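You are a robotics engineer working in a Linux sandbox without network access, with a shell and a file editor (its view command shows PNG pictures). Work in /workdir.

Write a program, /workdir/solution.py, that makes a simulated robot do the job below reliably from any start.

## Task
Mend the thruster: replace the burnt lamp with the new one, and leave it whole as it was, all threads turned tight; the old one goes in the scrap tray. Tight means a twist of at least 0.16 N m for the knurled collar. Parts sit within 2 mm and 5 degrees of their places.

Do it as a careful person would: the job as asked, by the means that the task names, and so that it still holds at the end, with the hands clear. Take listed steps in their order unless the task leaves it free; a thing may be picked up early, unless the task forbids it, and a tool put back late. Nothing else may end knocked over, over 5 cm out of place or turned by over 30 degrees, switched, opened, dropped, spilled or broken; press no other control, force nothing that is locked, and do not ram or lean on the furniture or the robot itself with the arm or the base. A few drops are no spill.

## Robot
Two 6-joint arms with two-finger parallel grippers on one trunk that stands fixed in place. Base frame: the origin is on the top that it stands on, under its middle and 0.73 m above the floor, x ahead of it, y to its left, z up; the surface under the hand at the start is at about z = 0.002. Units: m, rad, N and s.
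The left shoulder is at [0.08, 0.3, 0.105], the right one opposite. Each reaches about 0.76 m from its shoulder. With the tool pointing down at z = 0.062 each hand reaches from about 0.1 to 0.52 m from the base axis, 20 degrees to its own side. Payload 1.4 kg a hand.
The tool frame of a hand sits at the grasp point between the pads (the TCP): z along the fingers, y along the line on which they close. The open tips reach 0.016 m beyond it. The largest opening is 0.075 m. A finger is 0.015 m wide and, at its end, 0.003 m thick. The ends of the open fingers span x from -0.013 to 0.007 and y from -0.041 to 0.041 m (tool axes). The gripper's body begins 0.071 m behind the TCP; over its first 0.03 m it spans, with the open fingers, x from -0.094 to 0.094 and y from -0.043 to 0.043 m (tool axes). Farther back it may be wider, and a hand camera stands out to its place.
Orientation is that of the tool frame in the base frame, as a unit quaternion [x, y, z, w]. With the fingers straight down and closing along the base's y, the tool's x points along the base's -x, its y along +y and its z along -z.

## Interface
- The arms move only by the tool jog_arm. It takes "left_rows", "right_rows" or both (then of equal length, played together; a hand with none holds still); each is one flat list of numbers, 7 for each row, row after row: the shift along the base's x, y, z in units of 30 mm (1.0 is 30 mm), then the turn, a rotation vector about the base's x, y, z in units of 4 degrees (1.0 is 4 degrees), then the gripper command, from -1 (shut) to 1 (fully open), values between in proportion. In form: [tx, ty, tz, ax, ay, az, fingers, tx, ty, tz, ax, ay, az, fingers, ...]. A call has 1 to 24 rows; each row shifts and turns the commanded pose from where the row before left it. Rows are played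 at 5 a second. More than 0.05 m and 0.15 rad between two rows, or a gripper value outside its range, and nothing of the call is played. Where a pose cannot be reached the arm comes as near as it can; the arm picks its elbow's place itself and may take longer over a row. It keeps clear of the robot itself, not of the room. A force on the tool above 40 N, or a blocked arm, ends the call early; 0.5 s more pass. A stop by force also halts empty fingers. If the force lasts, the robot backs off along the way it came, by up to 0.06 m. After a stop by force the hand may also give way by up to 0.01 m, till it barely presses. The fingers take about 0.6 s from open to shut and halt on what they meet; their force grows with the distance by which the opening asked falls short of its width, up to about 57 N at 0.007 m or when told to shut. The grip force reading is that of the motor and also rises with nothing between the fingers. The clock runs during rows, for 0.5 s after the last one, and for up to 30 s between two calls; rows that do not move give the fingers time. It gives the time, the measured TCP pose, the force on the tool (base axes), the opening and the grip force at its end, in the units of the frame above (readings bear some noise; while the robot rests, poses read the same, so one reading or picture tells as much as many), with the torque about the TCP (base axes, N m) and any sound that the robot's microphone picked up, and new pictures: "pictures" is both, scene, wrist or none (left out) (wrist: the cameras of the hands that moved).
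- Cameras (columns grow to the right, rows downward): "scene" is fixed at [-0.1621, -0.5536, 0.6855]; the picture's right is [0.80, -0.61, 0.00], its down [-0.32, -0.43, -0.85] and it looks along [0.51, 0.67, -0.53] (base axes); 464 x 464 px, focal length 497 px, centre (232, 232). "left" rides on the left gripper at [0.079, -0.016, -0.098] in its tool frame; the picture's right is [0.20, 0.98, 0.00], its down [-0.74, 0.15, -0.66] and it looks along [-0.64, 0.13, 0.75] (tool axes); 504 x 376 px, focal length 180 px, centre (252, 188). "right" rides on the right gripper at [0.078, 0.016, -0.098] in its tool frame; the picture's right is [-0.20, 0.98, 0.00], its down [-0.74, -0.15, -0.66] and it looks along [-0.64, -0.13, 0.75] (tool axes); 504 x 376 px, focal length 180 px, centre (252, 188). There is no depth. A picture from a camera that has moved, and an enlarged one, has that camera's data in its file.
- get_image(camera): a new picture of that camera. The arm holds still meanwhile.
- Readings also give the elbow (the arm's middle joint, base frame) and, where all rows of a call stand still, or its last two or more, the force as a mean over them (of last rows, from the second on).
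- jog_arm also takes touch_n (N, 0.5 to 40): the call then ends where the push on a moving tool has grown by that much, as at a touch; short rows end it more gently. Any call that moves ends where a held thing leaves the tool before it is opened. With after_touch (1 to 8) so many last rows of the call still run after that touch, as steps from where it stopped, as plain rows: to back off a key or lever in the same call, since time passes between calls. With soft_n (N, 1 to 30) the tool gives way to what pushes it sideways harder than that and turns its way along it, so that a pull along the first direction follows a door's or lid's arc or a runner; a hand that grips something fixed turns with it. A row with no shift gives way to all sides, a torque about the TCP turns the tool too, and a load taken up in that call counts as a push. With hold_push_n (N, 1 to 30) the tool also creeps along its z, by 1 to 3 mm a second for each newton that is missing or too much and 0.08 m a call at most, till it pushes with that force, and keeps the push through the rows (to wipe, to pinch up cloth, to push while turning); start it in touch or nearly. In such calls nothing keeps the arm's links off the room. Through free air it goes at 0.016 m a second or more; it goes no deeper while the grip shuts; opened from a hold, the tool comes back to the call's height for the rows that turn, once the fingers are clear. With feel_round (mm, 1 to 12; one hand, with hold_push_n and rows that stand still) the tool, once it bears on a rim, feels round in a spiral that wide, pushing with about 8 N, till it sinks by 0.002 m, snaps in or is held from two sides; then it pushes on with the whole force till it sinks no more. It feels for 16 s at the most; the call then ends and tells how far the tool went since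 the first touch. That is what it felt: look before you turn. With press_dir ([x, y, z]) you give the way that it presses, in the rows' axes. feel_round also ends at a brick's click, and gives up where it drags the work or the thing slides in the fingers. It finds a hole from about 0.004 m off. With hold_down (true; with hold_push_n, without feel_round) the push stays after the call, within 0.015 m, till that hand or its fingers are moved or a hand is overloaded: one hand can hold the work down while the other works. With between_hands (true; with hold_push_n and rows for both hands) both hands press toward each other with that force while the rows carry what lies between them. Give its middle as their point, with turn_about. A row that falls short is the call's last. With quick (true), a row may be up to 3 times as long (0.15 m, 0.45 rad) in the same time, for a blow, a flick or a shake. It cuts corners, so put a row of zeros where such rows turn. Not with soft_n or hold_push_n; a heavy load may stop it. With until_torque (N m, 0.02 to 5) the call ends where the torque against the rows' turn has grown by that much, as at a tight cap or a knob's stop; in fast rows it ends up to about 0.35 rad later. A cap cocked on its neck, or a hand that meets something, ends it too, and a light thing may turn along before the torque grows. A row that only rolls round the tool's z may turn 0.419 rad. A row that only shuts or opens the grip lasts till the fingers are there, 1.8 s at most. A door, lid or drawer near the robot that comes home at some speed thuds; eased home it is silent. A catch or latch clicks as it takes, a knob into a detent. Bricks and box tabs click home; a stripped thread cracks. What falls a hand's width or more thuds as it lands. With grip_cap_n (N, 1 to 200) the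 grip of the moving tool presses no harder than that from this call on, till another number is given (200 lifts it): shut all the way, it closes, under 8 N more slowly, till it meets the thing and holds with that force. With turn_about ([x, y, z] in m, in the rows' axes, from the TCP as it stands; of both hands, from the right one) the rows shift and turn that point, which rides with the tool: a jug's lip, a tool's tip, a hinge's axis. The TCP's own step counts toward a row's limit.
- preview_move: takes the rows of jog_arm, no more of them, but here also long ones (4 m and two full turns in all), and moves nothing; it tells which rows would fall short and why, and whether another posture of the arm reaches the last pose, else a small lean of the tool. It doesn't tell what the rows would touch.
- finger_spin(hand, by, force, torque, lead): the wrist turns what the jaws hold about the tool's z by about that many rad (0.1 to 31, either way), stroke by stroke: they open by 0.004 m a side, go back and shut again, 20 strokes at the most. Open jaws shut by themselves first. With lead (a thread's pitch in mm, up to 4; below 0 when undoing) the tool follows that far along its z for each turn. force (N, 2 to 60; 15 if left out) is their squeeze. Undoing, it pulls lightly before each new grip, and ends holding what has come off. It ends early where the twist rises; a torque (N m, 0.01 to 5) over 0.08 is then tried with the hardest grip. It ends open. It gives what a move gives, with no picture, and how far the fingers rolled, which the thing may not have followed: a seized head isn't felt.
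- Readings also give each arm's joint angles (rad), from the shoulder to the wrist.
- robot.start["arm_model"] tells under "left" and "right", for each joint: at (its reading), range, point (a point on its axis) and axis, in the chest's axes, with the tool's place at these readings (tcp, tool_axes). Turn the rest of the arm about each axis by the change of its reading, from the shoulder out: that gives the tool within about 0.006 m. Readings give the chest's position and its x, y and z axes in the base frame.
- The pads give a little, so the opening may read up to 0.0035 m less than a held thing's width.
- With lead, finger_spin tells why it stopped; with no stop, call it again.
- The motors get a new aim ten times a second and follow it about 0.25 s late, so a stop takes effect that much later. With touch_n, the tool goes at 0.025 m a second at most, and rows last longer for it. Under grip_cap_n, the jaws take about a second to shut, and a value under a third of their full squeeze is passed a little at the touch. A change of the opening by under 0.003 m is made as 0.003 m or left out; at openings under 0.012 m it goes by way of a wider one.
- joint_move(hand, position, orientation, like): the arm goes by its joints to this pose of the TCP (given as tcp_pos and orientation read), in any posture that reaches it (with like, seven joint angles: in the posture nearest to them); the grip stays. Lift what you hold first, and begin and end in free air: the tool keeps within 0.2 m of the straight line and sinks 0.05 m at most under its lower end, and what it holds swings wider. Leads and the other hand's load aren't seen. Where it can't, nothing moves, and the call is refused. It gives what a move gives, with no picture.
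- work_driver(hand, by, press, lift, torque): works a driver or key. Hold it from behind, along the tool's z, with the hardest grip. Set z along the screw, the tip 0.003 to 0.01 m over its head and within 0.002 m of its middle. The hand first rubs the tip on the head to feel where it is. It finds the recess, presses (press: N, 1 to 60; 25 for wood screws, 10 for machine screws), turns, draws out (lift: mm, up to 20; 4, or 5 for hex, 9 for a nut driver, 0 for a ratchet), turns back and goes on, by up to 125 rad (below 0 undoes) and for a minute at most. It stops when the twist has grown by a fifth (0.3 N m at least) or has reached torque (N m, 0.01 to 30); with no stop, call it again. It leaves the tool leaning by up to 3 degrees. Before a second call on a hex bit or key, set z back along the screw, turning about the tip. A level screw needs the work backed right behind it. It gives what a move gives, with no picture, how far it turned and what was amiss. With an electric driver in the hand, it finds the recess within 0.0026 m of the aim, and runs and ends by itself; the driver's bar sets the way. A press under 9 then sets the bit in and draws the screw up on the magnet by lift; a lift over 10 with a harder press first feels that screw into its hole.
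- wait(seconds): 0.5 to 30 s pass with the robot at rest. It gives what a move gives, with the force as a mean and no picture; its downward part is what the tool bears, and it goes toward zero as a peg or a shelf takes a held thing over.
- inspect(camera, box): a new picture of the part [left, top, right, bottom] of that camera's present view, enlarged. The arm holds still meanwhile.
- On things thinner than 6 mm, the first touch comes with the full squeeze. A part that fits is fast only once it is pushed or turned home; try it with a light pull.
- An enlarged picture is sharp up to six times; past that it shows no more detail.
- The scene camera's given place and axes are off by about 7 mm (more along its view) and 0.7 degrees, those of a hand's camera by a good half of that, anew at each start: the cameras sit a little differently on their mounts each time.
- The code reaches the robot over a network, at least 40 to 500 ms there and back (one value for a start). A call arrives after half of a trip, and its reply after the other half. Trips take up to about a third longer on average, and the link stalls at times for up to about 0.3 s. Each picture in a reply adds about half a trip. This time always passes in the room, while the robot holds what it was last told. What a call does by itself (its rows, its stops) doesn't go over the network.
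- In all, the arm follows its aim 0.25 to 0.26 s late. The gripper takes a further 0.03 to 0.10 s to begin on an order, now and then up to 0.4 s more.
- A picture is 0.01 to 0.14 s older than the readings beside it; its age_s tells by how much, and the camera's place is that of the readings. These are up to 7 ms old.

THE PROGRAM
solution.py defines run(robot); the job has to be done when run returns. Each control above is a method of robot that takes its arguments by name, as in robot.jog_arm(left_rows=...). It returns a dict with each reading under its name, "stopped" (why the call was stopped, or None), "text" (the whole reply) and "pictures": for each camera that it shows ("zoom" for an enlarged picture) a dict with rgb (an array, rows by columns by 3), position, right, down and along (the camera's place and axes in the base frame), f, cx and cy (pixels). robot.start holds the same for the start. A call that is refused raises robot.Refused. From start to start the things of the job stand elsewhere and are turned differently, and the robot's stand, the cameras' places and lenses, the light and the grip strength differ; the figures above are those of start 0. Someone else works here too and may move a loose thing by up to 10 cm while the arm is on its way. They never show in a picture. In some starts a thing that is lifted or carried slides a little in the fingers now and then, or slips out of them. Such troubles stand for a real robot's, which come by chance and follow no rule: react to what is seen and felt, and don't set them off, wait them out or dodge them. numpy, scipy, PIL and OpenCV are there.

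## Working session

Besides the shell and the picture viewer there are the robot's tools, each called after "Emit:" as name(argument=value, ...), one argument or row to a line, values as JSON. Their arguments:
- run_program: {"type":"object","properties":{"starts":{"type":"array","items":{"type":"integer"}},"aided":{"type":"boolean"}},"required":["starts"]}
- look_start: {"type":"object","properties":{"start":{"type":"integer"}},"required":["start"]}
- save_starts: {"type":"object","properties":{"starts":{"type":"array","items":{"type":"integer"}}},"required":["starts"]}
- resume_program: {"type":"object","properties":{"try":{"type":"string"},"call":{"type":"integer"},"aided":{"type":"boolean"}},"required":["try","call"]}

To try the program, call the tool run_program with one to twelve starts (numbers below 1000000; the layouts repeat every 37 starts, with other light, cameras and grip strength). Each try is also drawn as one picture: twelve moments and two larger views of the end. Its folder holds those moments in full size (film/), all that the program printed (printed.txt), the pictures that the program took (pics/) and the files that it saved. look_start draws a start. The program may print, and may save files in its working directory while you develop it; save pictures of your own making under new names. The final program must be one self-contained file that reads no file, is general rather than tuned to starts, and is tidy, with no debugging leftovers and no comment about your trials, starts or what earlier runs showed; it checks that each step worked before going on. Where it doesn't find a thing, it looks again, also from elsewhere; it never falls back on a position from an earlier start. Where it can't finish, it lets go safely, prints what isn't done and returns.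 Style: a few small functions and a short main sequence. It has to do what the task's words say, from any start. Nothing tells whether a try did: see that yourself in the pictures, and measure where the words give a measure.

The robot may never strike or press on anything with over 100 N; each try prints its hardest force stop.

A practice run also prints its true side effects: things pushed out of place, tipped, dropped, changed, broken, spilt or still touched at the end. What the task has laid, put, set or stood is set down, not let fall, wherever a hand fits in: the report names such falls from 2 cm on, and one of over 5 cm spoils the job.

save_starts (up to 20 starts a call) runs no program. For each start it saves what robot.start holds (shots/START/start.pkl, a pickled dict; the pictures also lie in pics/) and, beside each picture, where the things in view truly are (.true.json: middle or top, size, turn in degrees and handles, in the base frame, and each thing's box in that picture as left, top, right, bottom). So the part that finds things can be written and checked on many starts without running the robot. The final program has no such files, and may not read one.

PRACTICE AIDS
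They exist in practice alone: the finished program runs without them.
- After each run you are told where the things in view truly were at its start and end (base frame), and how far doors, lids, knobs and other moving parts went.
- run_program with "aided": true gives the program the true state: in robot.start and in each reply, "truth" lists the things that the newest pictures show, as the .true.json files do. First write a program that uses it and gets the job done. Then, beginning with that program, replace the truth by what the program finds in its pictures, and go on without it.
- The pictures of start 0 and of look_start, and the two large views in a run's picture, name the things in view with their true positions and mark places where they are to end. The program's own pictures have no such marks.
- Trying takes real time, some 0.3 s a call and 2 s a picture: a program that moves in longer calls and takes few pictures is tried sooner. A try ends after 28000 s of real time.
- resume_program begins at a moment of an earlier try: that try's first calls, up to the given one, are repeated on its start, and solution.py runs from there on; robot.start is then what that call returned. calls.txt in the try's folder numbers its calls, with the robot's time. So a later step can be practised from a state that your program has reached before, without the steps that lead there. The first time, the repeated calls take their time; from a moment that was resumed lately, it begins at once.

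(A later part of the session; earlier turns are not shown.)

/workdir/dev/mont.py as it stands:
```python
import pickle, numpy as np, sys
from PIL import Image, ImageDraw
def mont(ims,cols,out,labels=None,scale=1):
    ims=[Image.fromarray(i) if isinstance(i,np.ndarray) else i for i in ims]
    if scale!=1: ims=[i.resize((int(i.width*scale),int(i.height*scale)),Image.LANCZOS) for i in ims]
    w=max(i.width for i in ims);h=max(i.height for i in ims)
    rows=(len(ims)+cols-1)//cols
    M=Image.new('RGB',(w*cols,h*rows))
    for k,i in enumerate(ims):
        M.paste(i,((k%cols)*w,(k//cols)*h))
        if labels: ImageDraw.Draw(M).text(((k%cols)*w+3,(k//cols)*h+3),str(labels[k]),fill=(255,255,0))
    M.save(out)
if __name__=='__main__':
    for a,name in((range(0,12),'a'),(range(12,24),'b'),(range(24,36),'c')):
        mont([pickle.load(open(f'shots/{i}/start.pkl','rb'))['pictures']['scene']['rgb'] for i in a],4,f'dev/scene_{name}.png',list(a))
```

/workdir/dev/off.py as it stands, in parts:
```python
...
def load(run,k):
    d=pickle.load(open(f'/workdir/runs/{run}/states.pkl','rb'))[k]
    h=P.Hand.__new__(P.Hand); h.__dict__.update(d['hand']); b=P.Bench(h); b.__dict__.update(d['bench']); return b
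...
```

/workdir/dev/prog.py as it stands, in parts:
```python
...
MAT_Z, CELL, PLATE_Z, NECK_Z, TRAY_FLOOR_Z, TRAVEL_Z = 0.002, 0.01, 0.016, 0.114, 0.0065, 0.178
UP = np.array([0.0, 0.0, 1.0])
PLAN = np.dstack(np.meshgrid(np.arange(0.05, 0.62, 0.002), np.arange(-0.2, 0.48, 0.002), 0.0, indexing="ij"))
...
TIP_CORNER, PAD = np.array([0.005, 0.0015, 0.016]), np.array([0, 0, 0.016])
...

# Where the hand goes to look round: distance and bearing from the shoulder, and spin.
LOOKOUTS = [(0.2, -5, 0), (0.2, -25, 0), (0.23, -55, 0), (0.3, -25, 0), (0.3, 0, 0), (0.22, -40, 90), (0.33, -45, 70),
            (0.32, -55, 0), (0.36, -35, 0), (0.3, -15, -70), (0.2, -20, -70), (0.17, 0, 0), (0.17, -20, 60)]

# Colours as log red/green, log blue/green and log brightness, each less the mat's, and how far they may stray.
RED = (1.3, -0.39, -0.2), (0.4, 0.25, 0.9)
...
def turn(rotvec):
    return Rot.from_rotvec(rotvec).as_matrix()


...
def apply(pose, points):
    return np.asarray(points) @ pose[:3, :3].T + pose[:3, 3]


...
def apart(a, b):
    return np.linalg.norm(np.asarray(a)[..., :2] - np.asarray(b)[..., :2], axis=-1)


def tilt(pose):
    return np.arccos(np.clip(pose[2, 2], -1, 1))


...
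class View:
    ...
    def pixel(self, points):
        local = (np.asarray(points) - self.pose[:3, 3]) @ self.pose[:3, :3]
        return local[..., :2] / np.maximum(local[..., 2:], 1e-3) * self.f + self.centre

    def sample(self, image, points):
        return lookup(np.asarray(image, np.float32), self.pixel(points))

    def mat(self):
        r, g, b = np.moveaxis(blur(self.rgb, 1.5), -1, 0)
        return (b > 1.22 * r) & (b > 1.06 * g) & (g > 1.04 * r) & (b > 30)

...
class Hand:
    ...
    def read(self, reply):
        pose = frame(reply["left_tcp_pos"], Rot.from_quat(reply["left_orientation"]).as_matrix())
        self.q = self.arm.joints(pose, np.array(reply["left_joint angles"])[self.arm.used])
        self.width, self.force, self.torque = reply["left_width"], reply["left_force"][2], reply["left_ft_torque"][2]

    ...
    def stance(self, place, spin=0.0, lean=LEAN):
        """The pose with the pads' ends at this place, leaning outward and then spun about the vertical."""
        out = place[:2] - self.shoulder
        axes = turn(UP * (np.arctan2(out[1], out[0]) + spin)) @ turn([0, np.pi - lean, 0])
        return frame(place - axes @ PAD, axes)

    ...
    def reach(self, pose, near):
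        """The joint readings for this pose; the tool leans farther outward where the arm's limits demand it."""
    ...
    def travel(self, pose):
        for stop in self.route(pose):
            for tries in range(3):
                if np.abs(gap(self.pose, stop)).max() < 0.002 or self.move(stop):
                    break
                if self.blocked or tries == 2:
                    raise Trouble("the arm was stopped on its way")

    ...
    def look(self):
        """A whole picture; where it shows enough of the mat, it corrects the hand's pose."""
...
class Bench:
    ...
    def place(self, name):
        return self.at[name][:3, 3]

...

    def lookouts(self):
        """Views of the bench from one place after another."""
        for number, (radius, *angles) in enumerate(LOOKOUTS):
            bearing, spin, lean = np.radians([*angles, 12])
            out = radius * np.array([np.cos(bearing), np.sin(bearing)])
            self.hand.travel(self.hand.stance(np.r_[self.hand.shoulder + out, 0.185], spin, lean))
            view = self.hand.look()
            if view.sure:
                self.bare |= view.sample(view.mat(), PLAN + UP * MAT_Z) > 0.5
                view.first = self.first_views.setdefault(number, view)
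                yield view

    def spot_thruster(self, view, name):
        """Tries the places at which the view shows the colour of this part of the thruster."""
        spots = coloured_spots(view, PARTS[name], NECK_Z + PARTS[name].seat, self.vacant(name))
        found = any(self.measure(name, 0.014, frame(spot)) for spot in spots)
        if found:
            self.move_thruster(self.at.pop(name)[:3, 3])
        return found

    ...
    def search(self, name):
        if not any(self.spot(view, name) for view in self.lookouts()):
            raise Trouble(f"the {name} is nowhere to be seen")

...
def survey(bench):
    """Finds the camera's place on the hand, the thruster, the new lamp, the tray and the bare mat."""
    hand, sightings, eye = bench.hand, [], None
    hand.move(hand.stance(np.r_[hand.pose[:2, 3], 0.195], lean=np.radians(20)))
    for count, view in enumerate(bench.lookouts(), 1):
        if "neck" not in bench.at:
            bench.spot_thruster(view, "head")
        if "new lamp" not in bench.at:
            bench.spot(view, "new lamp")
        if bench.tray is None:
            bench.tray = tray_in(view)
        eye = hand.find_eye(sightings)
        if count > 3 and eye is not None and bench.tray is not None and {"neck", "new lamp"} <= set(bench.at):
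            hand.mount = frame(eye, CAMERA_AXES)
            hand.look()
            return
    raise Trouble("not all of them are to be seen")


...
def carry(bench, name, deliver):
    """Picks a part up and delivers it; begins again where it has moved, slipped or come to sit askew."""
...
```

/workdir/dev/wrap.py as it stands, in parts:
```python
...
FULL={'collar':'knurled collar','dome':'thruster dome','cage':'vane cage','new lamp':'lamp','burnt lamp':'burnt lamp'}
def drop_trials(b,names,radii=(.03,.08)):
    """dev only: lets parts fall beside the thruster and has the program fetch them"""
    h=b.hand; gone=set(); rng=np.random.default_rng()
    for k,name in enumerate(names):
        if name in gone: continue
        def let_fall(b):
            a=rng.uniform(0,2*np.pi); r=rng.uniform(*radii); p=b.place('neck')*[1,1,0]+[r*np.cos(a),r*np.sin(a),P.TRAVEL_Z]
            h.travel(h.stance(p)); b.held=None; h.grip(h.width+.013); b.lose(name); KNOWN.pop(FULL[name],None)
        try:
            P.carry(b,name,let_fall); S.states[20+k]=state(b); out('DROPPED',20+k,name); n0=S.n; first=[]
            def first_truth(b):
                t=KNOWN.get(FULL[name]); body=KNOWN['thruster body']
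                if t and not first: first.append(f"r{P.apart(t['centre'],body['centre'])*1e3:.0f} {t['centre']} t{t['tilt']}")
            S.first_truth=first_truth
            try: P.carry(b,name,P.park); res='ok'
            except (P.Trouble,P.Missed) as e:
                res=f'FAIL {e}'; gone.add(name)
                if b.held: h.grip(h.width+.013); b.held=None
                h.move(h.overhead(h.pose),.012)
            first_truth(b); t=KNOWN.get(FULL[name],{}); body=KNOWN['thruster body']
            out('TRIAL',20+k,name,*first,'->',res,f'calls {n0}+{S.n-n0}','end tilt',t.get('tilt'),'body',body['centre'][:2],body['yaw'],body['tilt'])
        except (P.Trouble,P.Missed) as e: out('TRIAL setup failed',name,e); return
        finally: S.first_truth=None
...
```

```bash
cd /workdir; python3 - <<'E'
p='dev/prog.py'; s=open(p).read()
a=s.index('    def lookouts(self):'); b=s.index('    def spot_thruster')
s=s[:a]+'''    def lookouts(self):
        """Views of the bench from one place after another; the last ones see behind the thruster."""
        posts = [(self.hand.shoulder + radius * turn(UP * np.radians(bearing))[:2, 0], spin)
                 for radius, bearing, spin in LOOKOUTS]
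        posts += [(self.place("neck")[:2], spin) for spin in (-90, -50, 50, 90) if "neck" in self.at]
        for number, (post, spin) in enumerate(posts):
            self.hand.travel(self.hand.stance(np.r_[post, 0.185], *np.radians([spin, 12])))
            view = self.hand.look()
            if view.sure:
                self.bare |= view.sample(view.mat(), PLAN + UP * MAT_Z) > 0.5
                view.first = self.first_views.setdefault(number, view)
                yield view

'''+s[b:]
open(p,'w').write(s)
E
cat > dev/t4.py <<'E'
import sys,glob; sys.path.insert(0,'/workdir/dev')
from off import *
from prog import *
seen=set()
for d in sorted(glob.glob('/workdir/runs/0[345]*/states.pkl')):
    run=d.split('/')[-2]; st=int(run.split('start')[1])%37
    if st in seen: continue
    try: b=load(run,2)
    except Exception as e: continue
    seen.add(st); h=b.hand; res=[]
    for spin in(-90,-50,50,90):
        pose=h.stance(np.r_[b.place('neck')[:2],.185],*np.radians([spin,12]))
        q=h.reach(pose,h.arm.home); m=np.minimum(q-h.arm.range[:,0],h.arm.range[:,1]-q); T=h.arm.pose(q+h.bias)
        res.append(f'{m.min():.2f}@{m.argmin()} t{180-np.degrees(tilt(T)):.0f} z{apply(T,PAD)[2]*1e3:.0f}')
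    print(st,round(float(apart(b.place('neck'),h.shoulder)),3),*res,sep=' | ')
E
python3 dev/t4.py
```

```text
12 | 0.262 | 0.02@3 t12 z185 | 0.06@3 t12 z185 | 0.06@3 t12 z185 | 0.02@3 t12 z185
16 | 0.33 | 0.02@3 t12 z185 | 0.06@3 t12 z185 | 0.06@3 t12 z185 | 0.02@3 t12 z185
21 | 0.396 | 0.07@3 t16 z185 | 0.02@3 t16 z185 | 0.02@3 t16 z185 | 0.07@3 t16 z185
22 | 0.332 | 0.02@3 t13 z185 | 0.02@3 t12 z185 | 0.02@3 t12 z185 | 0.02@3 t13 z185
23 | 0.332 | 0.02@3 t13 z185 | 0.02@3 t13 z185 | 0.02@3 t13 z185 | 0.02@3 t13 z185
25 | 0.39 | 0.06@3 t15 z185 | 0.02@3 t15 z185 | 0.02@3 t15 z185 | 0.06@3 t15 z185
26 | 0.383 | 0.04@3 t14 z185 | 0.02@3 t14 z185 | 0.02@3 t14 z185 | 0.04@3 t14 z185
30 | 0.319 | 0.02@3 t14 z185 | 0.02@3 t13 z185 | 0.02@3 t13 z185 | 0.02@3 t14 z185
7 | 0.359 | 0.02@3 t13 z185 | 0.02@3 t13 z185 | 0.02@3 t13 z185 | 0.02@3 t13 z185
9 | 0.236 | 0.02@3 t12 z185 | 0.05@3 t12 z185 | 0.05@3 t12 z185 | 0.02@3 t12 z185
27 | 0.36 | 0.02@3 t14 z185 | 0.02@3 t13 z185 | 0.02@3 t13 z185 | 0.02@3 t14 z185
28 | 0.386 | 0.06@3 t15 z185 | 0.02@3 t14 z185 | 0.02@3 t14 z185 | 0.06@3 t15 z185
29 | 0.288 | 0.02@3 t12 z185 | 0.04@3 t12 z185 | 0.04@3 t12 z185 | 0.02@3 t12 z185
31 | 0.347 | 0.02@3 t13 z185 | 0.02@3 t12 z185 | 0.02@3 t12 z185 | 0.02@3 t13 z185
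32 | 0.29 | 0.02@3 t13 z185 | 0.03@3 t12 z185 | 0.03@3 t12 z185 | 0.02@3 t13 z185
34 | 0.282 | 0.02@3 t12 z185 | 0.07@3 t12 z185 | 0.07@3 t12 z185 | 0.02@3 t12 z185
35 | 0.38 | 0.03@3 t14 z185 | 0.02@3 t14 z185 | 0.02@3 t14 z185 | 0.03@3 t14 z185
17 | 0.203 | 0.02@3 t13 z185 | 0.04@3 t12 z185 | 0.04@3 t12 z185 | 0.02@3 t13 z185
33 | 0.269 | 0.02@3 t13 z185 | 0.03@3 t12 z185 | 0.03@3 t12 z185 | 0.02@3 t13 z185
14 | 0.334 | 0.02@3 t12 z185 | 0.07@3 t12 z185 | 0.07@3 t12 z185 | 0.02@3 t12 z185
15 | 0.349 | 0.02@3 t13 z185 | 0.02@3 t12 z185 | 0.02@3 t12 z185 | 0.02@3 t13 z185
18 | 0.41 | 0.18@3 t19 z186 | 0.06@3 t18 z185 | 0.06@3 t18 z185 | 0.18@3 t19 z186
19 | 0.315 | 0.02@3 t13 z185 | 0.02@3 t12 z185 | 0.02@3 t12 z185 | 0.02@3 t13 z185
20 | 0.395 | 0.03@3 t16 z185 | 0.02@3 t17 z185 | 0.02@3 t17 z185 | 0.03@3 t16 z185
24 | 0.268 | 0.02@3 t14 z185 | 0.02@3 t14 z185 | 0.02@3 t14 z185 | 0.02@3 t14 z185
0 | 0.369 | 0.02@3 t16 z185 | 0.02@3 t16 z185 | 0.02@3 t16 z185 | 0.02@3 t16 z185
1 | 0.366 | 0.02@3 t14 z185 | 0.02@3 t14 z185 | 0.02@3 t14 z185 | 0.02@3 t14 z185
2 | 0.371 | 0.02@3 t14 z185 | 0.02@3 t14 z185 | 0.02@3 t14 z185 | 0.02@3 t14 z185
3 | 0.383 | 0.06@3 t14 z185 | 0.02@3 t14 z185 | 0.02@3 t14 z185 | 0.06@3 t14 z185
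5 | 0.382 | 0.05@3 t14 z185 | 0.02@3 t13 z185 | 0.02@3 t13 z185 | 0.05@3 t14 z185
6 | 0.392 | 0.06@3 t16 z185 | 0.02@3 t15 z185 | 0.02@3 t15 z185 | 0.06@3 t16 z185
8 | 0.276 | 0.02@3 t13 z185 | 0.02@3 t12 z185 | 0.02@3 t12 z185 | 0.02@3 t13 z185
10 | 0.361 | 0.02@3 t14 z185 | 0.02@3 t15 z185 | 0.02@3 t15 z185 | 0.02@3 t14 z185
11 | 0.31 | 0.02@3 t13 z185 | 0.03@3 t12 z185 | 0.03@3 t12 z185 | 0.02@3 t13 z185
4 | 0.357 | 0.02@3 t12 z185 | 0.03@3 t12 z185 | 0.03@3 t12 z185 | 0.02@3 t12 z185
13 | 0.384 | 0.02@3 t16 z185 | 0.02@3 t17 z185 | 0.02@3 t17 z185 | 0.02@3 t16 z185
```

```bash
cd /workdir; grep -n "DROPPED 20" runs/055_start1/trace.txt; grep -n "DROPPED 23" runs/055_start6/trace.txt; sed -n '309,313p' runs/055_start1/calls.txt | cut -c1-200; cat > solution.py <<'E'
import sys; sys.path.insert(0,'/workdir/dev'); import wrap
P=wrap.P
def go(b):
    keep=P.LOOKOUTS[:]; P.LOOKOUTS[:]=[]; fv=b.first_views; b.first_views={}
    try: b.search('collar')
    finally: P.LOOKOUTS[:]=keep; b.first_views=fv
    P.carry(b,'collar',P.park)
def run(robot): wrap.run(robot,resume=('055_start1',20),then=go)
E
```

```text
138:[311] DROPPED 20 collar
282:[632] DROPPED 23 collar
309 478.4 s jog_arm
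310 479.6 s jog_arm
311 481.3 s jog_arm
312 482.5 s jog_arm
313 485.4 s jog_arm
```

Emit:
resume_program(
  try="055_start1",
  call=311,
  aided=true,
)

```text
start 1: the program crashed; ended at 640 s after 31 calls; force stops 0; side effects: none; picture: runs/056_start1/film.png
truly, at the start (base frame, m): thruster body middle [0.427, 0.294, 0.058], turned -86.0 degrees; lamp middle [0.5, 0.148, 0.012], turned 115.0 degrees; thruster dome middle [0.427, 0.294, 0.132], turned -86.0 degrees; knurled collar middle [0.427, 0.294, 0.114], turned -86.0 degrees; scrap top [0.217, 0.087, 0.006], turned -150.0 degrees; landing leg middle [0.441, -0.213, 0.044], turned 180.0 degrees; moon base middle [0.37, -0.362, 0.037], turned -90.0 degrees; white fuel tank middle [0.34, -0.212, 0.024], turned -90.0 degrees; landing leg middle [0.441, -0.169, 0.044], turned -180.0 degrees; orange fuel tank middle [0.27, -0.212, 0.024], turned -90.0 degrees; orange fuel tank middle [0.34, -0.152, 0.024], turned -90.0 degrees; landing leg middle [0.441, -0.125, 0.044], turned -180.0 degrees; landing leg middle [0.441, -0.081, 0.044], turned -180.0 degrees; leaflet middle [0.64, 0.236, 0.133], turned -90.0 degrees; white fuel tank middle [0.28, -0.087, 0.024], turned -90.0 degrees; leaflet middle [0.644, -0.392, 0.133], turned -90.0 degrees
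truly, at the end (base frame, m): thruster body middle [0.426, 0.293, 0.058], turned -84.0 degrees; vane cage middle [0.3, 0.371, 0.013], turned -58.0 degrees; thruster dome middle [0.29, 0.282, 0.02], turned -74.0 degrees; knurled collar middle [0.474, 0.345, 0.019], turned -32.0 degrees; burnt lamp middle [0.426, 0.293, 0.115], turned -84.0 degrees; scrap top [0.217, 0.087, 0.006], turned -150.0 degrees; landing leg middle [0.441, -0.213, 0.044], turned 180.0 degrees; moon base middle [0.37, -0.362, 0.037], turned -90.0 degrees; white fuel tank middle [0.34, -0.212, 0.024], turned -90.0 degrees; landing leg middle [0.441, -0.169, 0.044], turned -180.0 degrees; orange fuel tank middle [0.27, -0.212, 0.024], turned -90.0 degrees; orange fuel tank middle [0.34, -0.152, 0.024], turned -90.0 degrees; landing leg middle [0.441, -0.125, 0.044], turned -180.0 degrees; landing leg middle [0.441, -0.081, 0.044], turned -180.0 degrees; leaflet middle [0.64, 0.236, 0.133], turned -90.0 degrees; white fuel tank middle [0.28, -0.087, 0.024], turned -90.0 degrees
Traceback (most recent call last):
  File "solution.py", line 8, in run
    def run(robot): wrap.run(robot,resume=('055_start1',20),then=go)
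                    ~~~~~~~~^^^^^^^^^^^^^^^^^^^^^^^^^^^^^^^^^^^^^^^^
  File "/workdir/dev/wrap.py", line 171, in run
    if then: then(S.bench)
             ~~~~^^^^^^^^^
  File "solution.py", line 5, in go
    try: b.search('collar')
         ~~~~~~~~^^^^^^^^^^
  File "/workdir/dev/wrap.py", line 37, in <lambda>
    orig=getattr(owner,name); setattr(owner,name,lambda *a,**k:f(orig,*a,**k))
                                                               ~^^^^^^^^^^^^^
  File "/workdir/dev/wrap.py", line 118, in _
    try: o(b,name)
         ~^^^^^^^^
  File "/workdir/dev/prog.py", line 790, in search
    raise Trouble(f"the {name} is nowhere to be seen")
prog.Trouble: the collar is nowhere to be seen
```

```bash
cd /workdir; cut -c1-150 runs/056_start1/trace.txt | head -60; cat > dev/t5.py <<'E'
import sys,glob; sys.path.insert(0,'/workdir/dev')
from off import *
from prog import *
from mont import *
run=sys.argv[1]; t=np.array(eval(sys.argv[2]))
L=[l for l in pickle.load(open(f'/workdir/runs/{run}/looks.pkl','rb'))][:int(sys.argv[3]) if len(sys.argv)>3 else 4]; ims=[]
for l in L:
    v=l['view']; im=np.ascontiguousarray(v.rgb).copy(); u=v.pixel(t); cv2.circle(im,tuple(np.round(u).astype(int)),28,(255,0,255),1); ims.append(Image.fromarray(im))
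mont(ims,2,'/workdir/dev/m.png',[f"{l['n']} {l['view'].sure}" for l in L],1.0)
E
python3 dev/t5.py 056_start1 "[0.474,0.345,0.019]"
```

```text
[316]    look True [-1.6  5.9  0.6] [-0.2 -1.1  0.4] bias [ 0.2 -4.1  4.8 -2.2 -0.7 -0.9]
[317]    fit collar [564.4  35.6   2. ] d[ 8.4 -8.4  0. ]  sc0.15 
[317]    fit collar [560.6  47.9  31.4] x26 tilt88@28 sc0.31 
[318]    fit collar [557.6 133.7   2. ] d[ 9.6 -0.3  0. ]  sc0.11 
[318]    fit collar [556.5 133.8  26.8] x26 tilt88@144 sc0.17 
[319]    fit collar [550.6 358.1   2. ] d[ 0.6 14.1  0. ]  sc0.15 
[319]    fit collar [556.2 364.6  31.2] x26 tilt90@-85 sc0.20 
[320]    fit collar [407.5 305.1 114.8] d[-8.7 14.5  0.8] tilt0@118 sc0.16 
[320]    fit collar [407.7 301.1 112.2] x61 tilt13@-89 sc0.22 
[324]    fit collar [557.   43.8   2. ] d[ 3.  -4.2  0. ]  sc0.20 
[324]    fit collar [533.7  28.9  30.1] x26 tilt90@30 sc0.42 
[325]    fit collar [549.2 409.1   2. ] d[  1.2 -10.9   0. ]  sc0.13 
[325]    fit collar [548.5 408.2  14.8] x26 tilt179@100 sc0.16 
[326]    fit collar [406.8 324.1  13.9] d[14.8  4.1  4.9] tilt4@153 sc0.15 
[326]    fit collar [362.4 318.5  89.2] x81 tilt85@5 sc0.46 
[327]    fit collar [402.2 301.1 114.7] d[-14.   10.5   0.7] tilt2@26 sc0.20 
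[327]    fit collar [406.5 292.8 106.2] x61 tilt12@-56 sc0.22 
[332]    fit collar [433.5 261.3 -11.9] d[ -0.5   5.3 -20.9] tilt6@-139 sc0.14 
[332]    fit collar [432.7 259.5  23.2] x81 tilt175@47 sc0.15 
[333]    fit collar [396.1 306.5  31.1] d[ 10.1 -15.5  22.1] tilt9@117 sc0.15 
[333]    fit collar [ 427.1  381.2 -103.4] x81 tilt106@166 sc0.15 
[334]    fit collar [553.4 366.3   2. ] d[7.4 0.3 0. ]  sc0.15 
[334]    fit collar [561.7 375.5  26.1] x26 tilt91@116 sc0.22 
[335]    fit collar [404.1 282.6 113.1] d[-12.1  -8.1  -0.9] tilt1@-28 sc0.15 
[335]    fit collar [415.3 280.7 106.9] x61 tilt12@51 sc0.21 
[339]    fit collar [435.6 259.2  15.1] d[-4.4 -0.8  6.1] tilt5@-110 sc0.09 
[339]    fit collar [455.6 260.1  34.5] x81 tilt91@-174 sc0.22 
[340]    fit collar [556.4 274.9   2. ] d[ 4.4 -3.1  0. ]  sc0.10 
[340]    fit collar [557.9 286.9  20.8] x26 tilt90@145 sc0.17 
[341]    fit collar [558.4 409.5   2. ] d[ 12.4 -14.5   0. ]  sc0.12 
[341]    fit collar [564.5 410.9  26.5] x26 tilt89@144 sc0.29 
[342]    fit collar [412.8 277.6 111.5] d[ -3.4 -13.   -2.5] tilt2@112 sc0.18 
[342]    fit collar [420.  282.  108.3] x61 tilt19@80 sc0.24 
[342]   !! searched collar None  knurled collar[0.474, 0.345, 0.019]y-32t20
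```

View /workdir/dev/m.png

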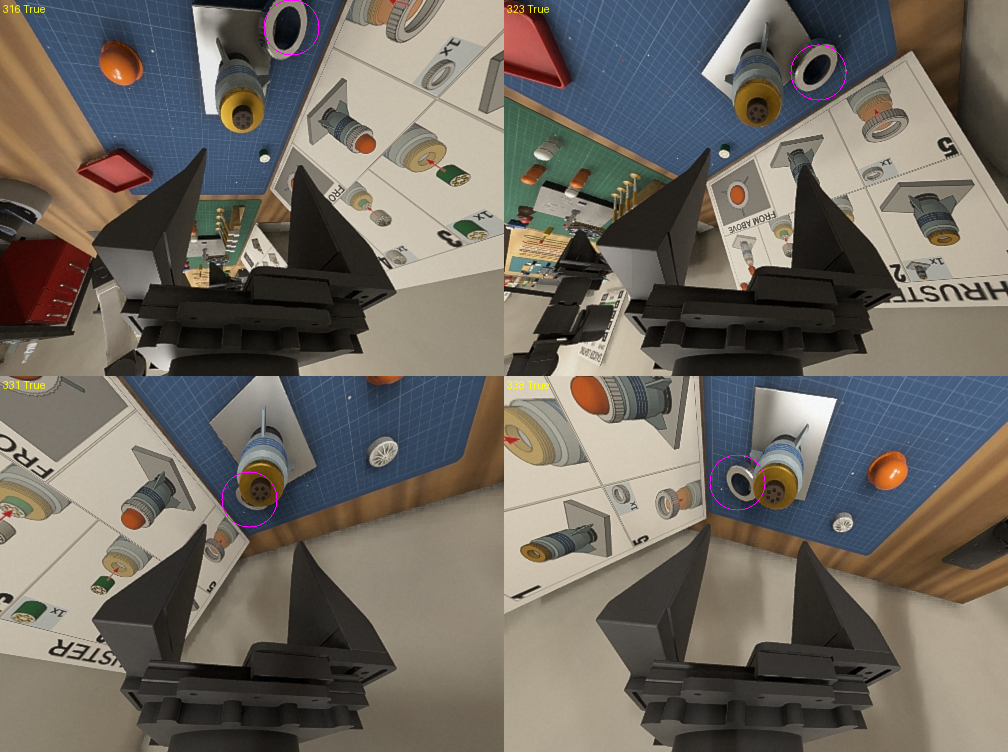

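```bash
cd /workdir; python3 - <<'E'
p='dev/prog.py'; s=open(p).read()
def rep(a,b):
    global s
    assert s.count(a)==1,a
    s=s.replace(a,b)
a=s.index('    def lookouts(self):'); b=s.index('    def spot_thruster')
s=s[:a]+'''    def lookouts(self):
        """Views of the bench from one place after another."""
        for number, (radius, bearing, spin) in enumerate(LOOKOUTS):
            if radius:
                post = self.hand.shoulder + radius * turn(UP * np.radians(bearing))[:2, 0]
            elif "neck" in self.at:
                post = self.place("neck")[:2]
            self.hand.travel(self.hand.stance(np.r_[post, 0.185], *np.radians([spin, 12])))
            view = self.hand.look()
            if view.sure:
                self.bare |= view.sample(view.mat(), PLAN + UP * MAT_Z) > 0.5
                view.first = self.first_views.setdefault(number, view)
                yield view

'''+s[b:]
a=s.index('# Where the hand goes to look round'); b=s.index('# Colours as log')
s=s[:a]+'''# Where the hand goes to look round: distance and bearing from the shoulder (zero for over the thruster), and spin.
LOOKOUTS = [(0.2, -5, 0), (0.2, -25, 0), (0.23, -55, 0), (0.3, -25, 0), (0, 0, -70), (0, 0, 70), (0.3, 0, 0),
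            (0.22, -40, 90), (0.33, -45, 70), (0.32, -55, 0), (0.36, -35, 0), (0.3, -15, -70), (0.2, -20, -70),
            (0.17, 0, 0), (0.17, -20, 60)]

'''+s[b:]
rep("if count > 3 and eye","if count > 5 and eye")
open(p,'w').write(s)
p='dev/wrap.py'; s=open(p).read()
rep("def drop_trials(b,names,radii=(.03,.08)):","def drop_trials(b,names,radii=(.03,.08),spread=np.pi):")
rep("a=rng.uniform(0,2*np.pi);","o=b.place('neck')[:2]-h.shoulder; a=np.arctan2(o[1],o[0])+rng.uniform(-spread,spread);")
open(p,'w').write(s)
E
cat > solution.py <<'E'
import sys; sys.path.insert(0,'/workdir/dev'); import wrap
def trials(b): wrap.drop_trials(b,['collar','cage','collar','collar'],(.05,.075),1.0)
def run(robot): wrap.run(robot,stop=5,before={4:trials})
E
cp dev/prog.py dev/prog_057.py
```

```text
(no output)
```

Emit:
run_program(
  starts=[1,6,24,9],
  aided=true,
)

```text
start 1: the program ran to its end; ended at 2860 s after 1038 calls; force stops 0; side effects: none; picture: runs/057_start1/film.png
truly, at the start (base frame, m): thruster body middle [0.427, 0.294, 0.058], turned -86.0 degrees; lamp middle [0.5, 0.148, 0.012], turned 115.0 degrees; thruster dome middle [0.427, 0.294, 0.132], turned -86.0 degrees; knurled collar middle [0.427, 0.294, 0.114], turned -86.0 degrees; scrap top [0.217, 0.087, 0.006], turned -150.0 degrees; landing leg middle [0.441, -0.213, 0.044], turned 180.0 degrees; moon base middle [0.37, -0.362, 0.037], turned -90.0 degrees; white fuel tank middle [0.34, -0.212, 0.024], turned -90.0 degrees; landing leg middle [0.441, -0.169, 0.044], turned -180.0 degrees; orange fuel tank middle [0.27, -0.212, 0.024], turned -90.0 degrees; orange fuel tank middle [0.34, -0.152, 0.024], turned -90.0 degrees; landing leg middle [0.441, -0.125, 0.044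], turned -180.0 degrees; landing leg middle [0.441, -0.081, 0.044], turned -180.0 degrees; leaflet middle [0.64, 0.236, 0.133], turned -90.0 degrees; white fuel tank middle [0.28, -0.087, 0.024], turned -90.0 degrees; leaflet middle [0.644, -0.392, 0.133], turned -90.0 degrees
truly, at the end (base frame, m): thruster body middle [0.426, 0.294, 0.058], turned -86.0 degrees; lamp middle [0.5, 0.148, 0.012], turned 115.0 degrees; vane cage middle [0.299, 0.373, 0.013], turned 63.0 degrees; thruster dome middle [0.29, 0.284, 0.02], turned -83.0 degrees; knurled collar middle [0.39, 0.184, 0.01], turned 84.0 degrees; burnt lamp middle [0.22, 0.085, 0.016], turned -140.0 degrees; scrap top [0.217, 0.087, 0.006], turned -150.0 degrees; landing leg middle [0.441, -0.213, 0.044], turned 180.0 degrees; moon base middle [0.37, -0.362, 0.037], turned -90.0 degrees; white fuel tank middle [0.34, -0.212, 0.024], turned -90.0 degrees; landing leg middle [0.441, -0.169, 0.044], turned -180.0 degrees; orange fuel tank middle [0.27, -0.212, 0.024], turned -90.0 degrees; orange fuel tank middle [0.34, -0.152, 0.024], turned -90.0 degrees; scrap tray middle [0.217, 0.087, 0.013], turned -150.0 degrees; landing leg middle [0.441, -0.125, 0.044], turned -180.0 degrees; landing leg middle [0.441, -0.081, 0.044], turned -180.0 degrees
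Once more for the collar: it lay awkwardly.
Once more for the cage: it has moved.
Once more for the cage: it has moved.
Once more for the cage: it lay awkwardly.
Once more for the collar: it lay awkwardly.
Once more for the collar: it has moved.
Once more for the collar: it has moved.
Once more for the collar: it lay awkwardly.

start 6: the program ran to its end; ended at 2198 s after 679 calls; force stops 0; side effects: none; picture: runs/057_start6/film.png
truly, at the start (base frame, m): thruster body middle [0.409, 0.114, 0.058], turned -71.0 degrees; lamp middle [0.306, 0.143, 0.012], turned -130.0 degrees; thruster dome middle [0.409, 0.114, 0.132], turned -71.0 degrees; knurled collar middle [0.409, 0.114, 0.114], turned -71.0 degrees; scrap top [0.3, 0.283, 0.006], turned -90.0 degrees; landing leg middle [0.441, -0.263, 0.044], turned 180.0 degrees; landing leg middle [0.441, -0.219, 0.044], turned -180.0 degrees; white fuel tank middle [0.34, -0.262, 0.024], turned -90.0 degrees; scrap tray middle [0.3, 0.283, 0.013], turned -90.0 degrees; landing leg middle [0.441, -0.175, 0.044], turned -180.0 degrees; orange fuel tank middle [0.34, -0.202, 0.024], turned -90.0 degrees; moon base middle [0.37, -0.412, 0.037], turned -90.0 degrees; orange fuel tank middle [0.27, -0.262, 0.024], turned -90.0 degrees; landing leg middle [0.441, -0.131, 0.044], turned -180.0 degrees; leaflet middle [0.644, 0.183, 0.133], turned -90.0 degrees; leaflet middle [0.644, -0.442, 0.133], turned -90.0 degrees
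truly, at the end (base frame, m): thruster body middle [0.409, 0.114, 0.058], turned -71.0 degrees; lamp middle [0.306, 0.143, 0.012], turned -130.0 degrees; vane cage middle [0.514, 0.122, 0.013], turned -38.0 degrees; thruster dome middle [0.42, 0.243, 0.02], turned -53.0 degrees; knurled collar middle [0.475, 0.104, 0.019], turned 114.0 degrees; burnt lamp middle [0.303, 0.285, 0.016], turned -46.0 degrees; scrap top [0.3, 0.283, 0.006], turned -90.0 degrees; landing leg middle [0.441, -0.263, 0.044], turned 180.0 degrees; landing leg middle [0.441, -0.219, 0.044], turned -180.0 degrees; white fuel tank middle [0.34, -0.262, 0.024], turned -90.0 degrees; landing leg middle [0.441, -0.175, 0.044], turned -180.0 degrees; orange fuel tank middle [0.34, -0.202, 0.024], turned -90.0 degrees; moon base middle [0.37, -0.412, 0.037], turned -90.0 degrees; orange fuel tank middle [0.27, -0.262, 0.024], turned -90.0 degrees; landing leg middle [0.441, -0.131, 0.044], turned -180.0 degrees; scrap tray middle [0.3, 0.283, 0.013], turned -90.0 degrees
Once more for the collar: it lay awkwardly.
Once more for the collar: it has moved.

start 24: the program ran to its end; ended at 4901 s after 899 calls; force stops 0; side effects: none; picture: runs/057_start24/film.png
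truly, at the start (base frame, m): thruster body middle [0.314, 0.198, 0.058], turned -105.0 degrees; lamp middle [0.404, 0.184, 0.012], turned 155.0 degrees; thruster dome middle [0.314, 0.198, 0.132], turned -105.0 degrees; knurled collar middle [0.314, 0.198, 0.114], turned -105.0 degrees; scrap top [0.3, 0.383, 0.006], turned -90.0 degrees; moon base middle [0.37, -0.312, 0.037], turned -90.0 degrees; landing leg middle [0.441, -0.163, 0.044], turned 180.0 degrees; scrap tray middle [0.3, 0.383, 0.013], turned -90.0 degrees; white fuel tank middle [0.34, -0.162, 0.024], turned -90.0 degrees; landing leg middle [0.441, -0.119, 0.044], turned -180.0 degrees; orange fuel tank middle [0.34, -0.102, 0.024], turned -90.0 degrees; landing leg middle [0.441, -0.075, 0.044], turned -180.0 degrees; leaflet middle [0.639, 0.298, 0.133], turned -90.0 degrees; engine bell middle [0.27, -0.467, 0.017], turned -90.0 degrees; leaflet middle [0.644, -0.342, 0.133], turned -90.0 degrees; landing leg middle [0.441, -0.031, 0.044], turned -180.0 degrees
truly, at the end (base frame, m): thruster body middle [0.31, 0.196, 0.058], turned -100.0 degrees; lamp middle [0.405, 0.184, 0.012], turned 155.0 degrees; vane cage middle [0.481, 0.272, 0.013], turned 29.0 degrees; thruster dome middle [0.42, 0.413, 0.02], turned -1.0 degrees; knurled collar middle [0.404, 0.183, 0.01], turned -30.0 degrees; burnt lamp middle [0.302, 0.384, 0.016], turned -51.0 degrees; scrap top [0.3, 0.383, 0.006], turned -90.0 degrees; moon base middle [0.37, -0.312, 0.037], turned -90.0 degrees; landing leg middle [0.441, -0.163, 0.044], turned 180.0 degrees; white fuel tank middle [0.34, -0.162, 0.024], turned -90.0 degrees; scrap tray middle [0.3, 0.383, 0.013], turned -90.0 degrees; landing leg middle [0.441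, -0.119, 0.044], turned -180.0 degrees; orange fuel tank middle [0.34, -0.102, 0.024], turned -90.0 degrees; landing leg middle [0.441, -0.075, 0.044], turned -180.0 degrees; engine bell middle [0.27, -0.467, 0.017], turned -90.0 degrees; leaflet middle [0.644, -0.342, 0.133], turned -90.0 degrees
Once more for the collar: it lay awkwardly.
Once more for the collar: it has moved.
Once more for the collar: it has moved.

start 9: the program ran to its end; ended at 1722 s after 861 calls; force stops 0; side effects: none; picture: runs/057_start9/film.png
truly, at the start (base frame, m): thruster body middle [0.244, 0.156, 0.058], turned -97.0 degrees; lamp middle [0.214, 0.022, 0.012], turned 139.0 degrees; thruster dome middle [0.244, 0.156, 0.132], turned -97.0 degrees; knurled collar middle [0.244, 0.156, 0.114], turned -97.0 degrees; scrap top [0.364, 0.203, 0.006], turned 70.0 degrees; landing leg middle [0.391, -0.263, 0.044], turned 180.0 degrees; landing leg middle [0.391, -0.219, 0.044], turned -180.0 degrees; landing leg middle [0.391, -0.175, 0.044], turned -180.0 degrees; scrap tray middle [0.364, 0.203, 0.013], turned 70.0 degrees; white fuel tank middle [0.29, -0.262, 0.024], turned -90.0 degrees; orange fuel tank middle [0.29, -0.202, 0.024], turned -90.0 degrees; moon base middle [0.32, -0.412, 0.037], turned -90.0 degrees; landing leg middle [0.391, -0.131, 0.044], turned -180.0 degrees; orange fuel tank middle [0.22, -0.262, 0.024], turned -90.0 degrees; leaflet middle [0.588, 0.188, 0.133], turned -89.0 degrees; leaflet middle [0.594, -0.442, 0.133], turned -90.0 degrees
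truly, at the end (base frame, m): thruster body middle [0.243, 0.157, 0.058], turned -96.0 degrees; lamp middle [0.214, 0.022, 0.012], turned 139.0 degrees; vane cage middle [0.234, 0.057, 0.013], turned -25.0 degrees; thruster dome middle [0.38, 0.014, 0.02], turned -107.0 degrees; knurled collar middle [0.28, 0.283, 0.01], turned -61.0 degrees; burnt lamp middle [0.363, 0.201, 0.016], turned -90.0 degrees; scrap top [0.36, 0.202, 0.006], turned 72.0 degrees; landing leg middle [0.391, -0.263, 0.044], turned 180.0 degrees; landing leg middle [0.391, -0.219, 0.044], turned -180.0 degrees; landing leg middle [0.391, -0.175, 0.044], turned -180.0 degrees; white fuel tank middle [0.29, -0.262, 0.024], turned -90.0 degrees; orange fuel tank middle [0.29, -0.202, 0.024], turned -90.0 degrees; moon base middle [0.32, -0.412, 0.037], turned -90.0 degrees; landing leg middle [0.391, -0.131, 0.044], turned -180.0 degrees; scrap tray middle [0.36, 0.202, 0.013], turned 72.0 degrees; orange fuel tank middle [0.22, -0.262, 0.024], turned -90.0 degrees
Once more for the collar: it lay awkwardly.
Once more for the cage: it has moved.
Once more for the cage: it has moved.
Once more for the cage: it has moved.
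Once more for the cage: it lies otherwise than it seemed.
Once more for the cage: it lies otherwise than it seemed.
Once more for the cage: it has moved.
Once more for the cage: it lies otherwise than it seemed.
Once more for the cage: it lies otherwise than it seemed.
Once more for the cage: it lies otherwise than it seemed.
Once more for the cage: it has moved.
Once more for the cage: it lies otherwise than it seemed.
Once more for the cage: it lies otherwise than it seemed.
Once more for the collar: it lay awkwardly.
```

```bash
cd /workdir; grep -H TRIAL runs/057_start*/trace.txt | cut -c6-200; echo; sed -n '/DROPPED 20/,/TRIAL 20/p' runs/057_start24/trace.txt | grep -v 'fit.*sc0.[0-3]' | cut -c1-190 | head -50
```

```text
057_start1/trace.txt:[408] TRIAL 20 collar r66 [0.479, 0.334, 0.02] t24 -> ok calls 271+137 end tilt 0 body [0.427, 0.294] -86.0 0
057_start1/trace.txt:[611] TRIAL 21 cage r67 [0.494, 0.287, 0.013] t0 -> ok calls 438+173 end tilt 0 body [0.426, 0.294] -86.0 0
057_start1/trace.txt:[771] TRIAL 22 collar r66 [0.466, 0.346, 0.019] t22 -> ok calls 642+129 end tilt 0 body [0.426, 0.294] -86.0 0
057_start1/trace.txt:[991] TRIAL 23 collar r69 [0.482, 0.335, 0.019] t21 -> ok calls 800+191 end tilt 0 body [0.426, 0.294] -86.0 0
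057_start24/trace.txt:[382] TRIAL 20 collar r63 [0.335, 0.138, 0.02] t24 -> ok calls 282+100 end tilt 0 body [0.31, 0.196] -100.0 0
057_start24/trace.txt:[464] TRIAL 21 cage r175 [0.372, 0.032, 0.012] t5 -> ok calls 412+52 end tilt 0 body [0.31, 0.196] -100.0 0
057_start24/trace.txt:[854] TRIAL 22 collar r95 [0.404, 0.183, 0.01] t180 -> FAIL the collar is nowhere to be seen calls 495+359 end tilt 180 body [0.31, 0.196] -100.0 0
057_start6/trace.txt:[417] TRIAL 20 collar r64 [0.473, 0.109, 0.019] t21 -> ok calls 280+137 end tilt 0 body [0.409, 0.114] -71.0 0
057_start6/trace.txt:[477] TRIAL 21 cage r105 [0.514, 0.116, 0.013] t166 -> FAIL the hand can't get at the cage calls 449+28 end tilt 166 body [0.409, 0.114] -71.0 0
057_start6/trace.txt:[634] TRIAL 22 collar r67 [0.475, 0.104, 0.019] t21 -> FAIL the collar is nowhere to be seen calls 524+110 end tilt 21 body [0.409, 0.114] -71.0 0
057_start9/trace.txt:[404] TRIAL 20 collar r61 [0.278, 0.107, 0.021] t25 -> ok calls 286+118 end tilt 0 body [0.243, 0.157] -96.0 0
057_start9/trace.txt:[571] TRIAL 21 cage r58 [0.262, 0.102, 0.027] t0 -> FAIL the hand can't get at the cage calls 456+115 end tilt 0 body [0.243, 0.157] -96.0 0
057_start9/trace.txt:[725] TRIAL 22 collar r69 [0.282, 0.1, 0.019] t21 -> ok calls 600+125 end tilt 0 body [0.243, 0.157] -96.0 0
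057_start9/trace.txt:[813] TRIAL 23 collar r140 [0.281, 0.022, 0.01] t0 -> ok calls 754+59 end tilt 0 body [0.243, 0.157] -96.0 0

[282] DROPPED 20 collar
[285]    look True [-1.5 -3.5  8.3] [ 0.1 -0.   0.1] bias [ 2.1 -3.6  1.9 -2.1  1.2  2.2]
[286]    fit collar [332.2 138.2  14.5] x81 tilt24@-59 sc0.80 
[286]   !! searched collar [332.2 138.2  14.5] 24 knurled collar[0.335, 0.138, 0.02]y-54t24
[286]    spin 45 at [332.2 138.2  14.5] ease -13.8
[287]    grasp across [333.3 132.   35.6] z [ 0.   0.3 -0.9] ease 10.5 knurled collar[0.335, 0.138, 0.02]y-54t24
[291]    look True [  0.2  -2.5 -13.3] [-0.1  0.6  0.6] bias [ 2.1 -2.4  3.2 -4.1  0.8  2.7]
[292]    fit collar [333.  137.3  13.2] d[ 0.8 -0.9 -1.3] tilt24@-60 sc0.72 
[295]    fit collar [333.1 137.2  13.2] d[ 0.1 -0.1 -0. ] tilt24@-60 sc0.74 
[298]    fit collar [333.2 137.2  13.2] d[ 0. -0. -0.] tilt24@-60 sc0.74 
[303]    settle 5 [ 0.2 -1.   5.8] (-0.8,-0.1,0.1|0) (-1.2,0.4,-0.9|-0) (0.2,1.1,-0.5|-0) (1.1,0.5,-0.5|-0) (0.3,-0.4,-0.3|1) [ 0.  -0.1 -0.1]
[304]   shut_on collar w0.0539 T0.01 thruster body[0.31, 0.196, 0.058]y-100t0 knurled collar[0.335, 0.139, 0.021]y-54t24
[314]    steer 10 left -1.0 (-1.7,6.3,-29.4|-0) (-0.3,3.4,-25.2|-0) (-0.7,1.4,-20.4|-1) (-0.4,0.9,-15.4|-0) (-0.3,0.2,-11.4|-2) (0.4,0.1,-6.8|-0) (-0.6,-0.7,-4.1|0) (-0.2,-0.2,-2.9|-0) (-0.2
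[315]    fit collar [337.  126.8  49.6] d[-0.5  1.2  0.4] tilt24@-57 sc0.74 hold[ 3.3  0.7 21.5][-15.2  -1.5]
[315]    spin 0 at [400. 320.   2.] ease 25.0
[319]    look True [-6.7  9.7  5.2] [ 0.5 -0.2 -0.1] bias [ 0.8 -3.9  3.9 -3.5  0.8  0.9]
[319]    set_down [400. 320.   2.] -80 20
[324]    fit collar [402.3 322.5  25.6] d[-0.1 -0.1 -0.1] tilt5@128 sc0.69 hold[ 3.3  0.7 21.6][-15.1  -1.5]
[334]    steer 10 left 0.7 (0.4,2.0,18.3|0) (0.3,2.0,13.4|-1) (0.1,0.3,8.5|0) (0.7,0.8,4.3|0) (-0.4,-0.8,2.2|1) (-0.5,-0.5,2.2|1) (-0.5,-0.3,1.8|2) (-0.5,-0.9,1.3|2) (-0.5,0.1,0.7|5) (-0.3,-
[335]   let_go collar w0.0667 T-0.01 thruster body[0.31, 0.196, 0.058]y-100t0 knurled collar[0.4, 0.323, 0.01]y-132t0
[338]    fit collar [400.  320.3   2. ] d[0.  0.3 0. ]  sc0.78 
[338]    spin 0 at [400.  320.3   2. ] ease 25.0
[344]    look True [ 0.3 -4.1  1.4] [-0.2  0.2 -0.1] bias [ 0.8 -3.8  4.  -3.7  0.8  1. ]
[345]    fit collar [400.1 320.4   2.1] d[0.1 0.1 0.1] tilt0@15 sc0.70 
[348]    fit collar [400.2 320.4   2. ] d[ 0.1  0.  -0.1] tilt0@9 sc0.73 
[351]    fit collar [400.2 320.3   2.1] d[-0.  -0.1  0.1] tilt0@-49 sc0.75 
[354]   shut_on collar w0.0546 T0.03 thruster body[0.31, 0.196, 0.058]y-100t0 knurled collar[0.4, 0.324, 0.01]y-132t0
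[364]    steer 10 left -1.7 (-2.5,-1.1,-33.7|-1) (-0.5,-0.5,-29.2|-2) (-0.7,0.1,-23.6|-0) (0.2,-0.0,-18.4|-1) (0.1,-0.3,-13.9|-0) (-0.0,0.3,-8.7|-0) (0.5,-0.2,-4.0|-1) (-0.3,0.3,-2.7|-0) (-0
[365]    fit collar [400.1 320.7  39.1] d[0.  0.2 0.3] tilt0@-127 sc0.72 hold[ 1.   0.4 18.6][-14.8  -0.2]
[365]    spin 0 at [400. 320.   2.] ease 25.0
[367]    spin 0 at [400. 320.   2.] ease 25.0
[367]    set_down [400. 320.   2.] 0 None
[370]    fit collar [400.6 321.   27.6] d[-0.  -0.1 -0. ] tilt1@-175 sc0.73 hold[ 1.   0.4 18.6][-14.8  -0.2]
[378]    steer 8 left 2.7 (-1.0,0.9,21.6|-1) (0.9,0.8,17.2|0) (-0.5,0.0,11.7|-1) (0.4,0.3,6.6|-0) (0.2,-0.1,2.9|0) (0.2,-0.1,2.8|3) (0.3,0.2,2.7|4) (0.2,0.2,2.7|3)
[379]   let_go collar w0.0673 T-0.02 thruster body[0.31, 0.196, 0.058]y-100t0 knurled collar[0.4, 0.323, 0.01]y-132t0
[382]    fit collar [400.7 320.    2. ] d[ 0.7 -0.   0. ]  sc0.68 
[382] TRIAL 20 collar r63 [0.335, 0.138, 0.02] t24 -> ok calls 282+100 end tilt 0 body [0.31, 0.196] -100.0 0
```

```bash
cd /workdir; sed -n '/DROPPED 21/,/TRIAL 21/p' runs/057_start9/trace.txt | grep -v 'look True' | cut -c1-170 | head -70
```

```text
[456] DROPPED 21 cage
[460]    fit cage [299.7 280.9   2. ] d[-4.3 -1.1  0. ]  sc0.05 
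[460]    fit cage [292.6 284.9   1.9] x30 tilt89@30 sc0.39 
[461]    fit cage [240.8 202.8  80.3] d[-35.2  12.8  71.3] tilt58@-4 sc0.19 
[461]    fit cage [267.2 188.3  31.9] x85 tilt61@-6 sc0.37 
[462]    fit cage [510.9 328.6   2. ] d[12.9 -5.4  0. ]  sc0.28 
[462]    fit cage [508.1 333.9  25.5] x30 tilt169@145 sc0.41 
[463]    fit cage [505.2 165.5   2. ] d[13.2 -2.5  0. ]  sc0.16 
[463]    fit cage [520.3 151.1   5. ] x30 tilt89@145 sc0.23 
[464]    fit cage [234.5 157.9 112.2] d[-9.5  5.9 -1.8] tilt0@148 sc0.26 
[464]    fit cage [240.  153.2 106.1] x65 tilt15@154 sc0.55 
[464]    !! flipped
[464]   !! searched cage [236.8 154.7 119.6] 165 
[465]    grasp across [234.6 153.9 123.2] z [ 0.3  0.  -0.9] ease -4.1 
[470]    fit cage [234.3 147.7 121.2] d[-2.5 -7.   1.6] tilt166@-17 sc0.25 
[470]    fit cage [238.1 151.9 110.5] x35 tilt155@-140 sc0.28 
[476]    fit cage [300.6 284.1   2. ] d[-3.4  0.1  0. ]  sc0.09 
[476]    fit cage [291.  277.1   9.2] x30 tilt103@-10 sc0.48 
[477]    fit cage [230.8 214.3  92.1] d[-45.2  24.3  83.1] tilt14@123 sc0.18 
[477]    fit cage [269.3 189.1  26.7] x85 tilt62@-5 sc0.49 
[478]    fit cage [508.6 328.4   2. ] d[  8.6 -13.6   0. ]  sc0.28 
[478]    fit cage [488.8 353.9  33.6] x30 tilt97@-81 sc0.75 
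[479]    fit cage [503.8 157.1   2. ] d[11.8 -2.9  0. ]  sc0.14 
[479]    fit cage [506.1 148.7  15.4] x30 tilt61@159 sc0.37 
[480]    fit cage [241.4 163.1 114.8] d[-4.6 11.1  0.8] tilt2@-121 sc0.27 
[480]    fit cage [239.5 152.6 106.4] x65 tilt16@152 sc0.55 
[480]    !! flipped
[480]   !! searched cage [236.1 154.3 119.8] 164 
[481]    grasp across [234.1 153.4 123.4] z [ 0.3  0.  -0.9] ease -3.5 
[486]    fit cage [234.1 158.2 122.6] d[-2.   3.9  2.8] tilt166@-35 sc0.25 
[486]    fit cage [239.7 152.8 105.6] x35 tilt142@-9 sc0.64 
[492]    fit cage [304.1 281.3   2. ] d[ 0.1 -0.7  0. ]  sc0.02 
[492]    fit cage [288.  278.1  10. ] x30 tilt87@-5 sc0.40 
[493]    fit cage [233.  213.8  91.1] d[-43.   23.8  82.1] tilt12@112 sc0.25 
[493]    fit cage [271.8 212.6  22.7] x85 tilt80@-96 sc0.68 
[494]    fit cage [508.2 328.3   2. ] d[  8.2 -13.7   0. ]  sc0.25 
[494]    fit cage [512.7 360.5  14.5] x30 tilt97@-81 sc0.76 
[495]    fit cage [503.9 148.7   2. ] d[ 11.9 -11.3   0. ]  sc0.15 
[495]    fit cage [527.1 141.6   7.7] x30 tilt71@162 sc0.27 
[496]    fit cage [241.8 165.5 113.4] d[-2.2 13.5 -0.6] tilt1@-109 sc0.30 
[496]    fit cage [239.3 152.8 106.6] x65 tilt15@155 sc0.50 
[496]    !! flipped
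[496]   !! searched cage [236.1 154.4 120.1] 165 
[497]    grasp across [233.9 153.6 123.7] z [ 0.3  0.  -0.9] ease -3.4 
[502]    fit cage [235.2 158.5 121.3] d[-0.9  4.2  1.3] tilt166@-24 sc0.26 
[502]    fit cage [236.5 156.4 110.1] x35 tilt145@-12 sc0.60 
[503]    grasp across [237.1 157.4 114.7] z [ 0.3 -0.2 -0.9] ease -5.7 vane cage[0.262, 0.102, 0.027]y-11t0
[509]    fit cage [234.7 154.5 112.6] d[-1.8 -1.9  2.5] tilt141@-9 sc0.47 
[509]    fit cage [234.7 154.5 112.6] x35 tilt141@-9 sc0.47 
[512]    fit cage [238.9 147.2 109.7] d[ 4.2 -7.4 -2.8] tilt140@-11 sc0.53 
[512]    !! flipped
[513]    grasp across [239.5 146.3 114.7] z [ 0.3  0.  -0.9] ease -6.5 vane cage[0.262, 0.102, 0.027]y-11t0
[517]    fit cage [233.3 146.5 117.5] d[-14.3   1.1  18.5] tilt42@-180 sc0.51 
[517]    fit cage [238.8 146.5 111.5] x35 tilt42@-179 sc0.62 
[523]    fit cage [265.4 197.9  22.8] d[-10.6   7.9  13.8] tilt15@36 sc0.14 
[523]    fit cage [288.  205.1  -8.5] x85 tilt80@-96 sc0.71 
[524]    fit cage [507.7 328.3   2. ] d[  7.7 -11.7   0. ]  sc0.21 
[524]    fit cage [501.  338.1  29.4] x30 tilt172@138 sc0.39 
[525]    fit cage [504.  149.1   2. ] d[14.  -8.9  0. ]  sc0.17 
[525]    fit cage [497.7 151.1  17.2] x30 tilt60@160 sc0.39 
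[526]    fit cage [242.2 164.9 112.8] d[-3.8 12.9 -1.2] tilt2@-110 sc0.31 
[526]    fit cage [239.5 152.6 106.5] x65 tilt15@157 sc0.55 
[526]    !! flipped
[526]   !! searched cage [236.1 154.1 119.9] 165 
[527]    grasp across [234.1 153.3 123.5] z [ 0.3  0.  -0.9] ease -3.5 
[532]    fit cage [234.5 147.4 121. ] d[-1.6 -6.7  1.1] tilt166@-13 sc0.27 
[532]    fit cage [235.6 155.9 111. ] x35 tilt144@-11 sc0.49 
[533]    grasp across [236.1 156.3 115.7] z [ 0.3 -0.1 -0.9] ease -5.2 vane cage[0.262, 0.102, 0.027]y-11t0
[537]    fit cage [235.1 157.7 112.8] d[-0.5  1.8  1.9] tilt142@-18 sc0.33 
[537]    fit cage [233.5 151.8 108.1] x35 tilt143@-7 sc0.40 
```

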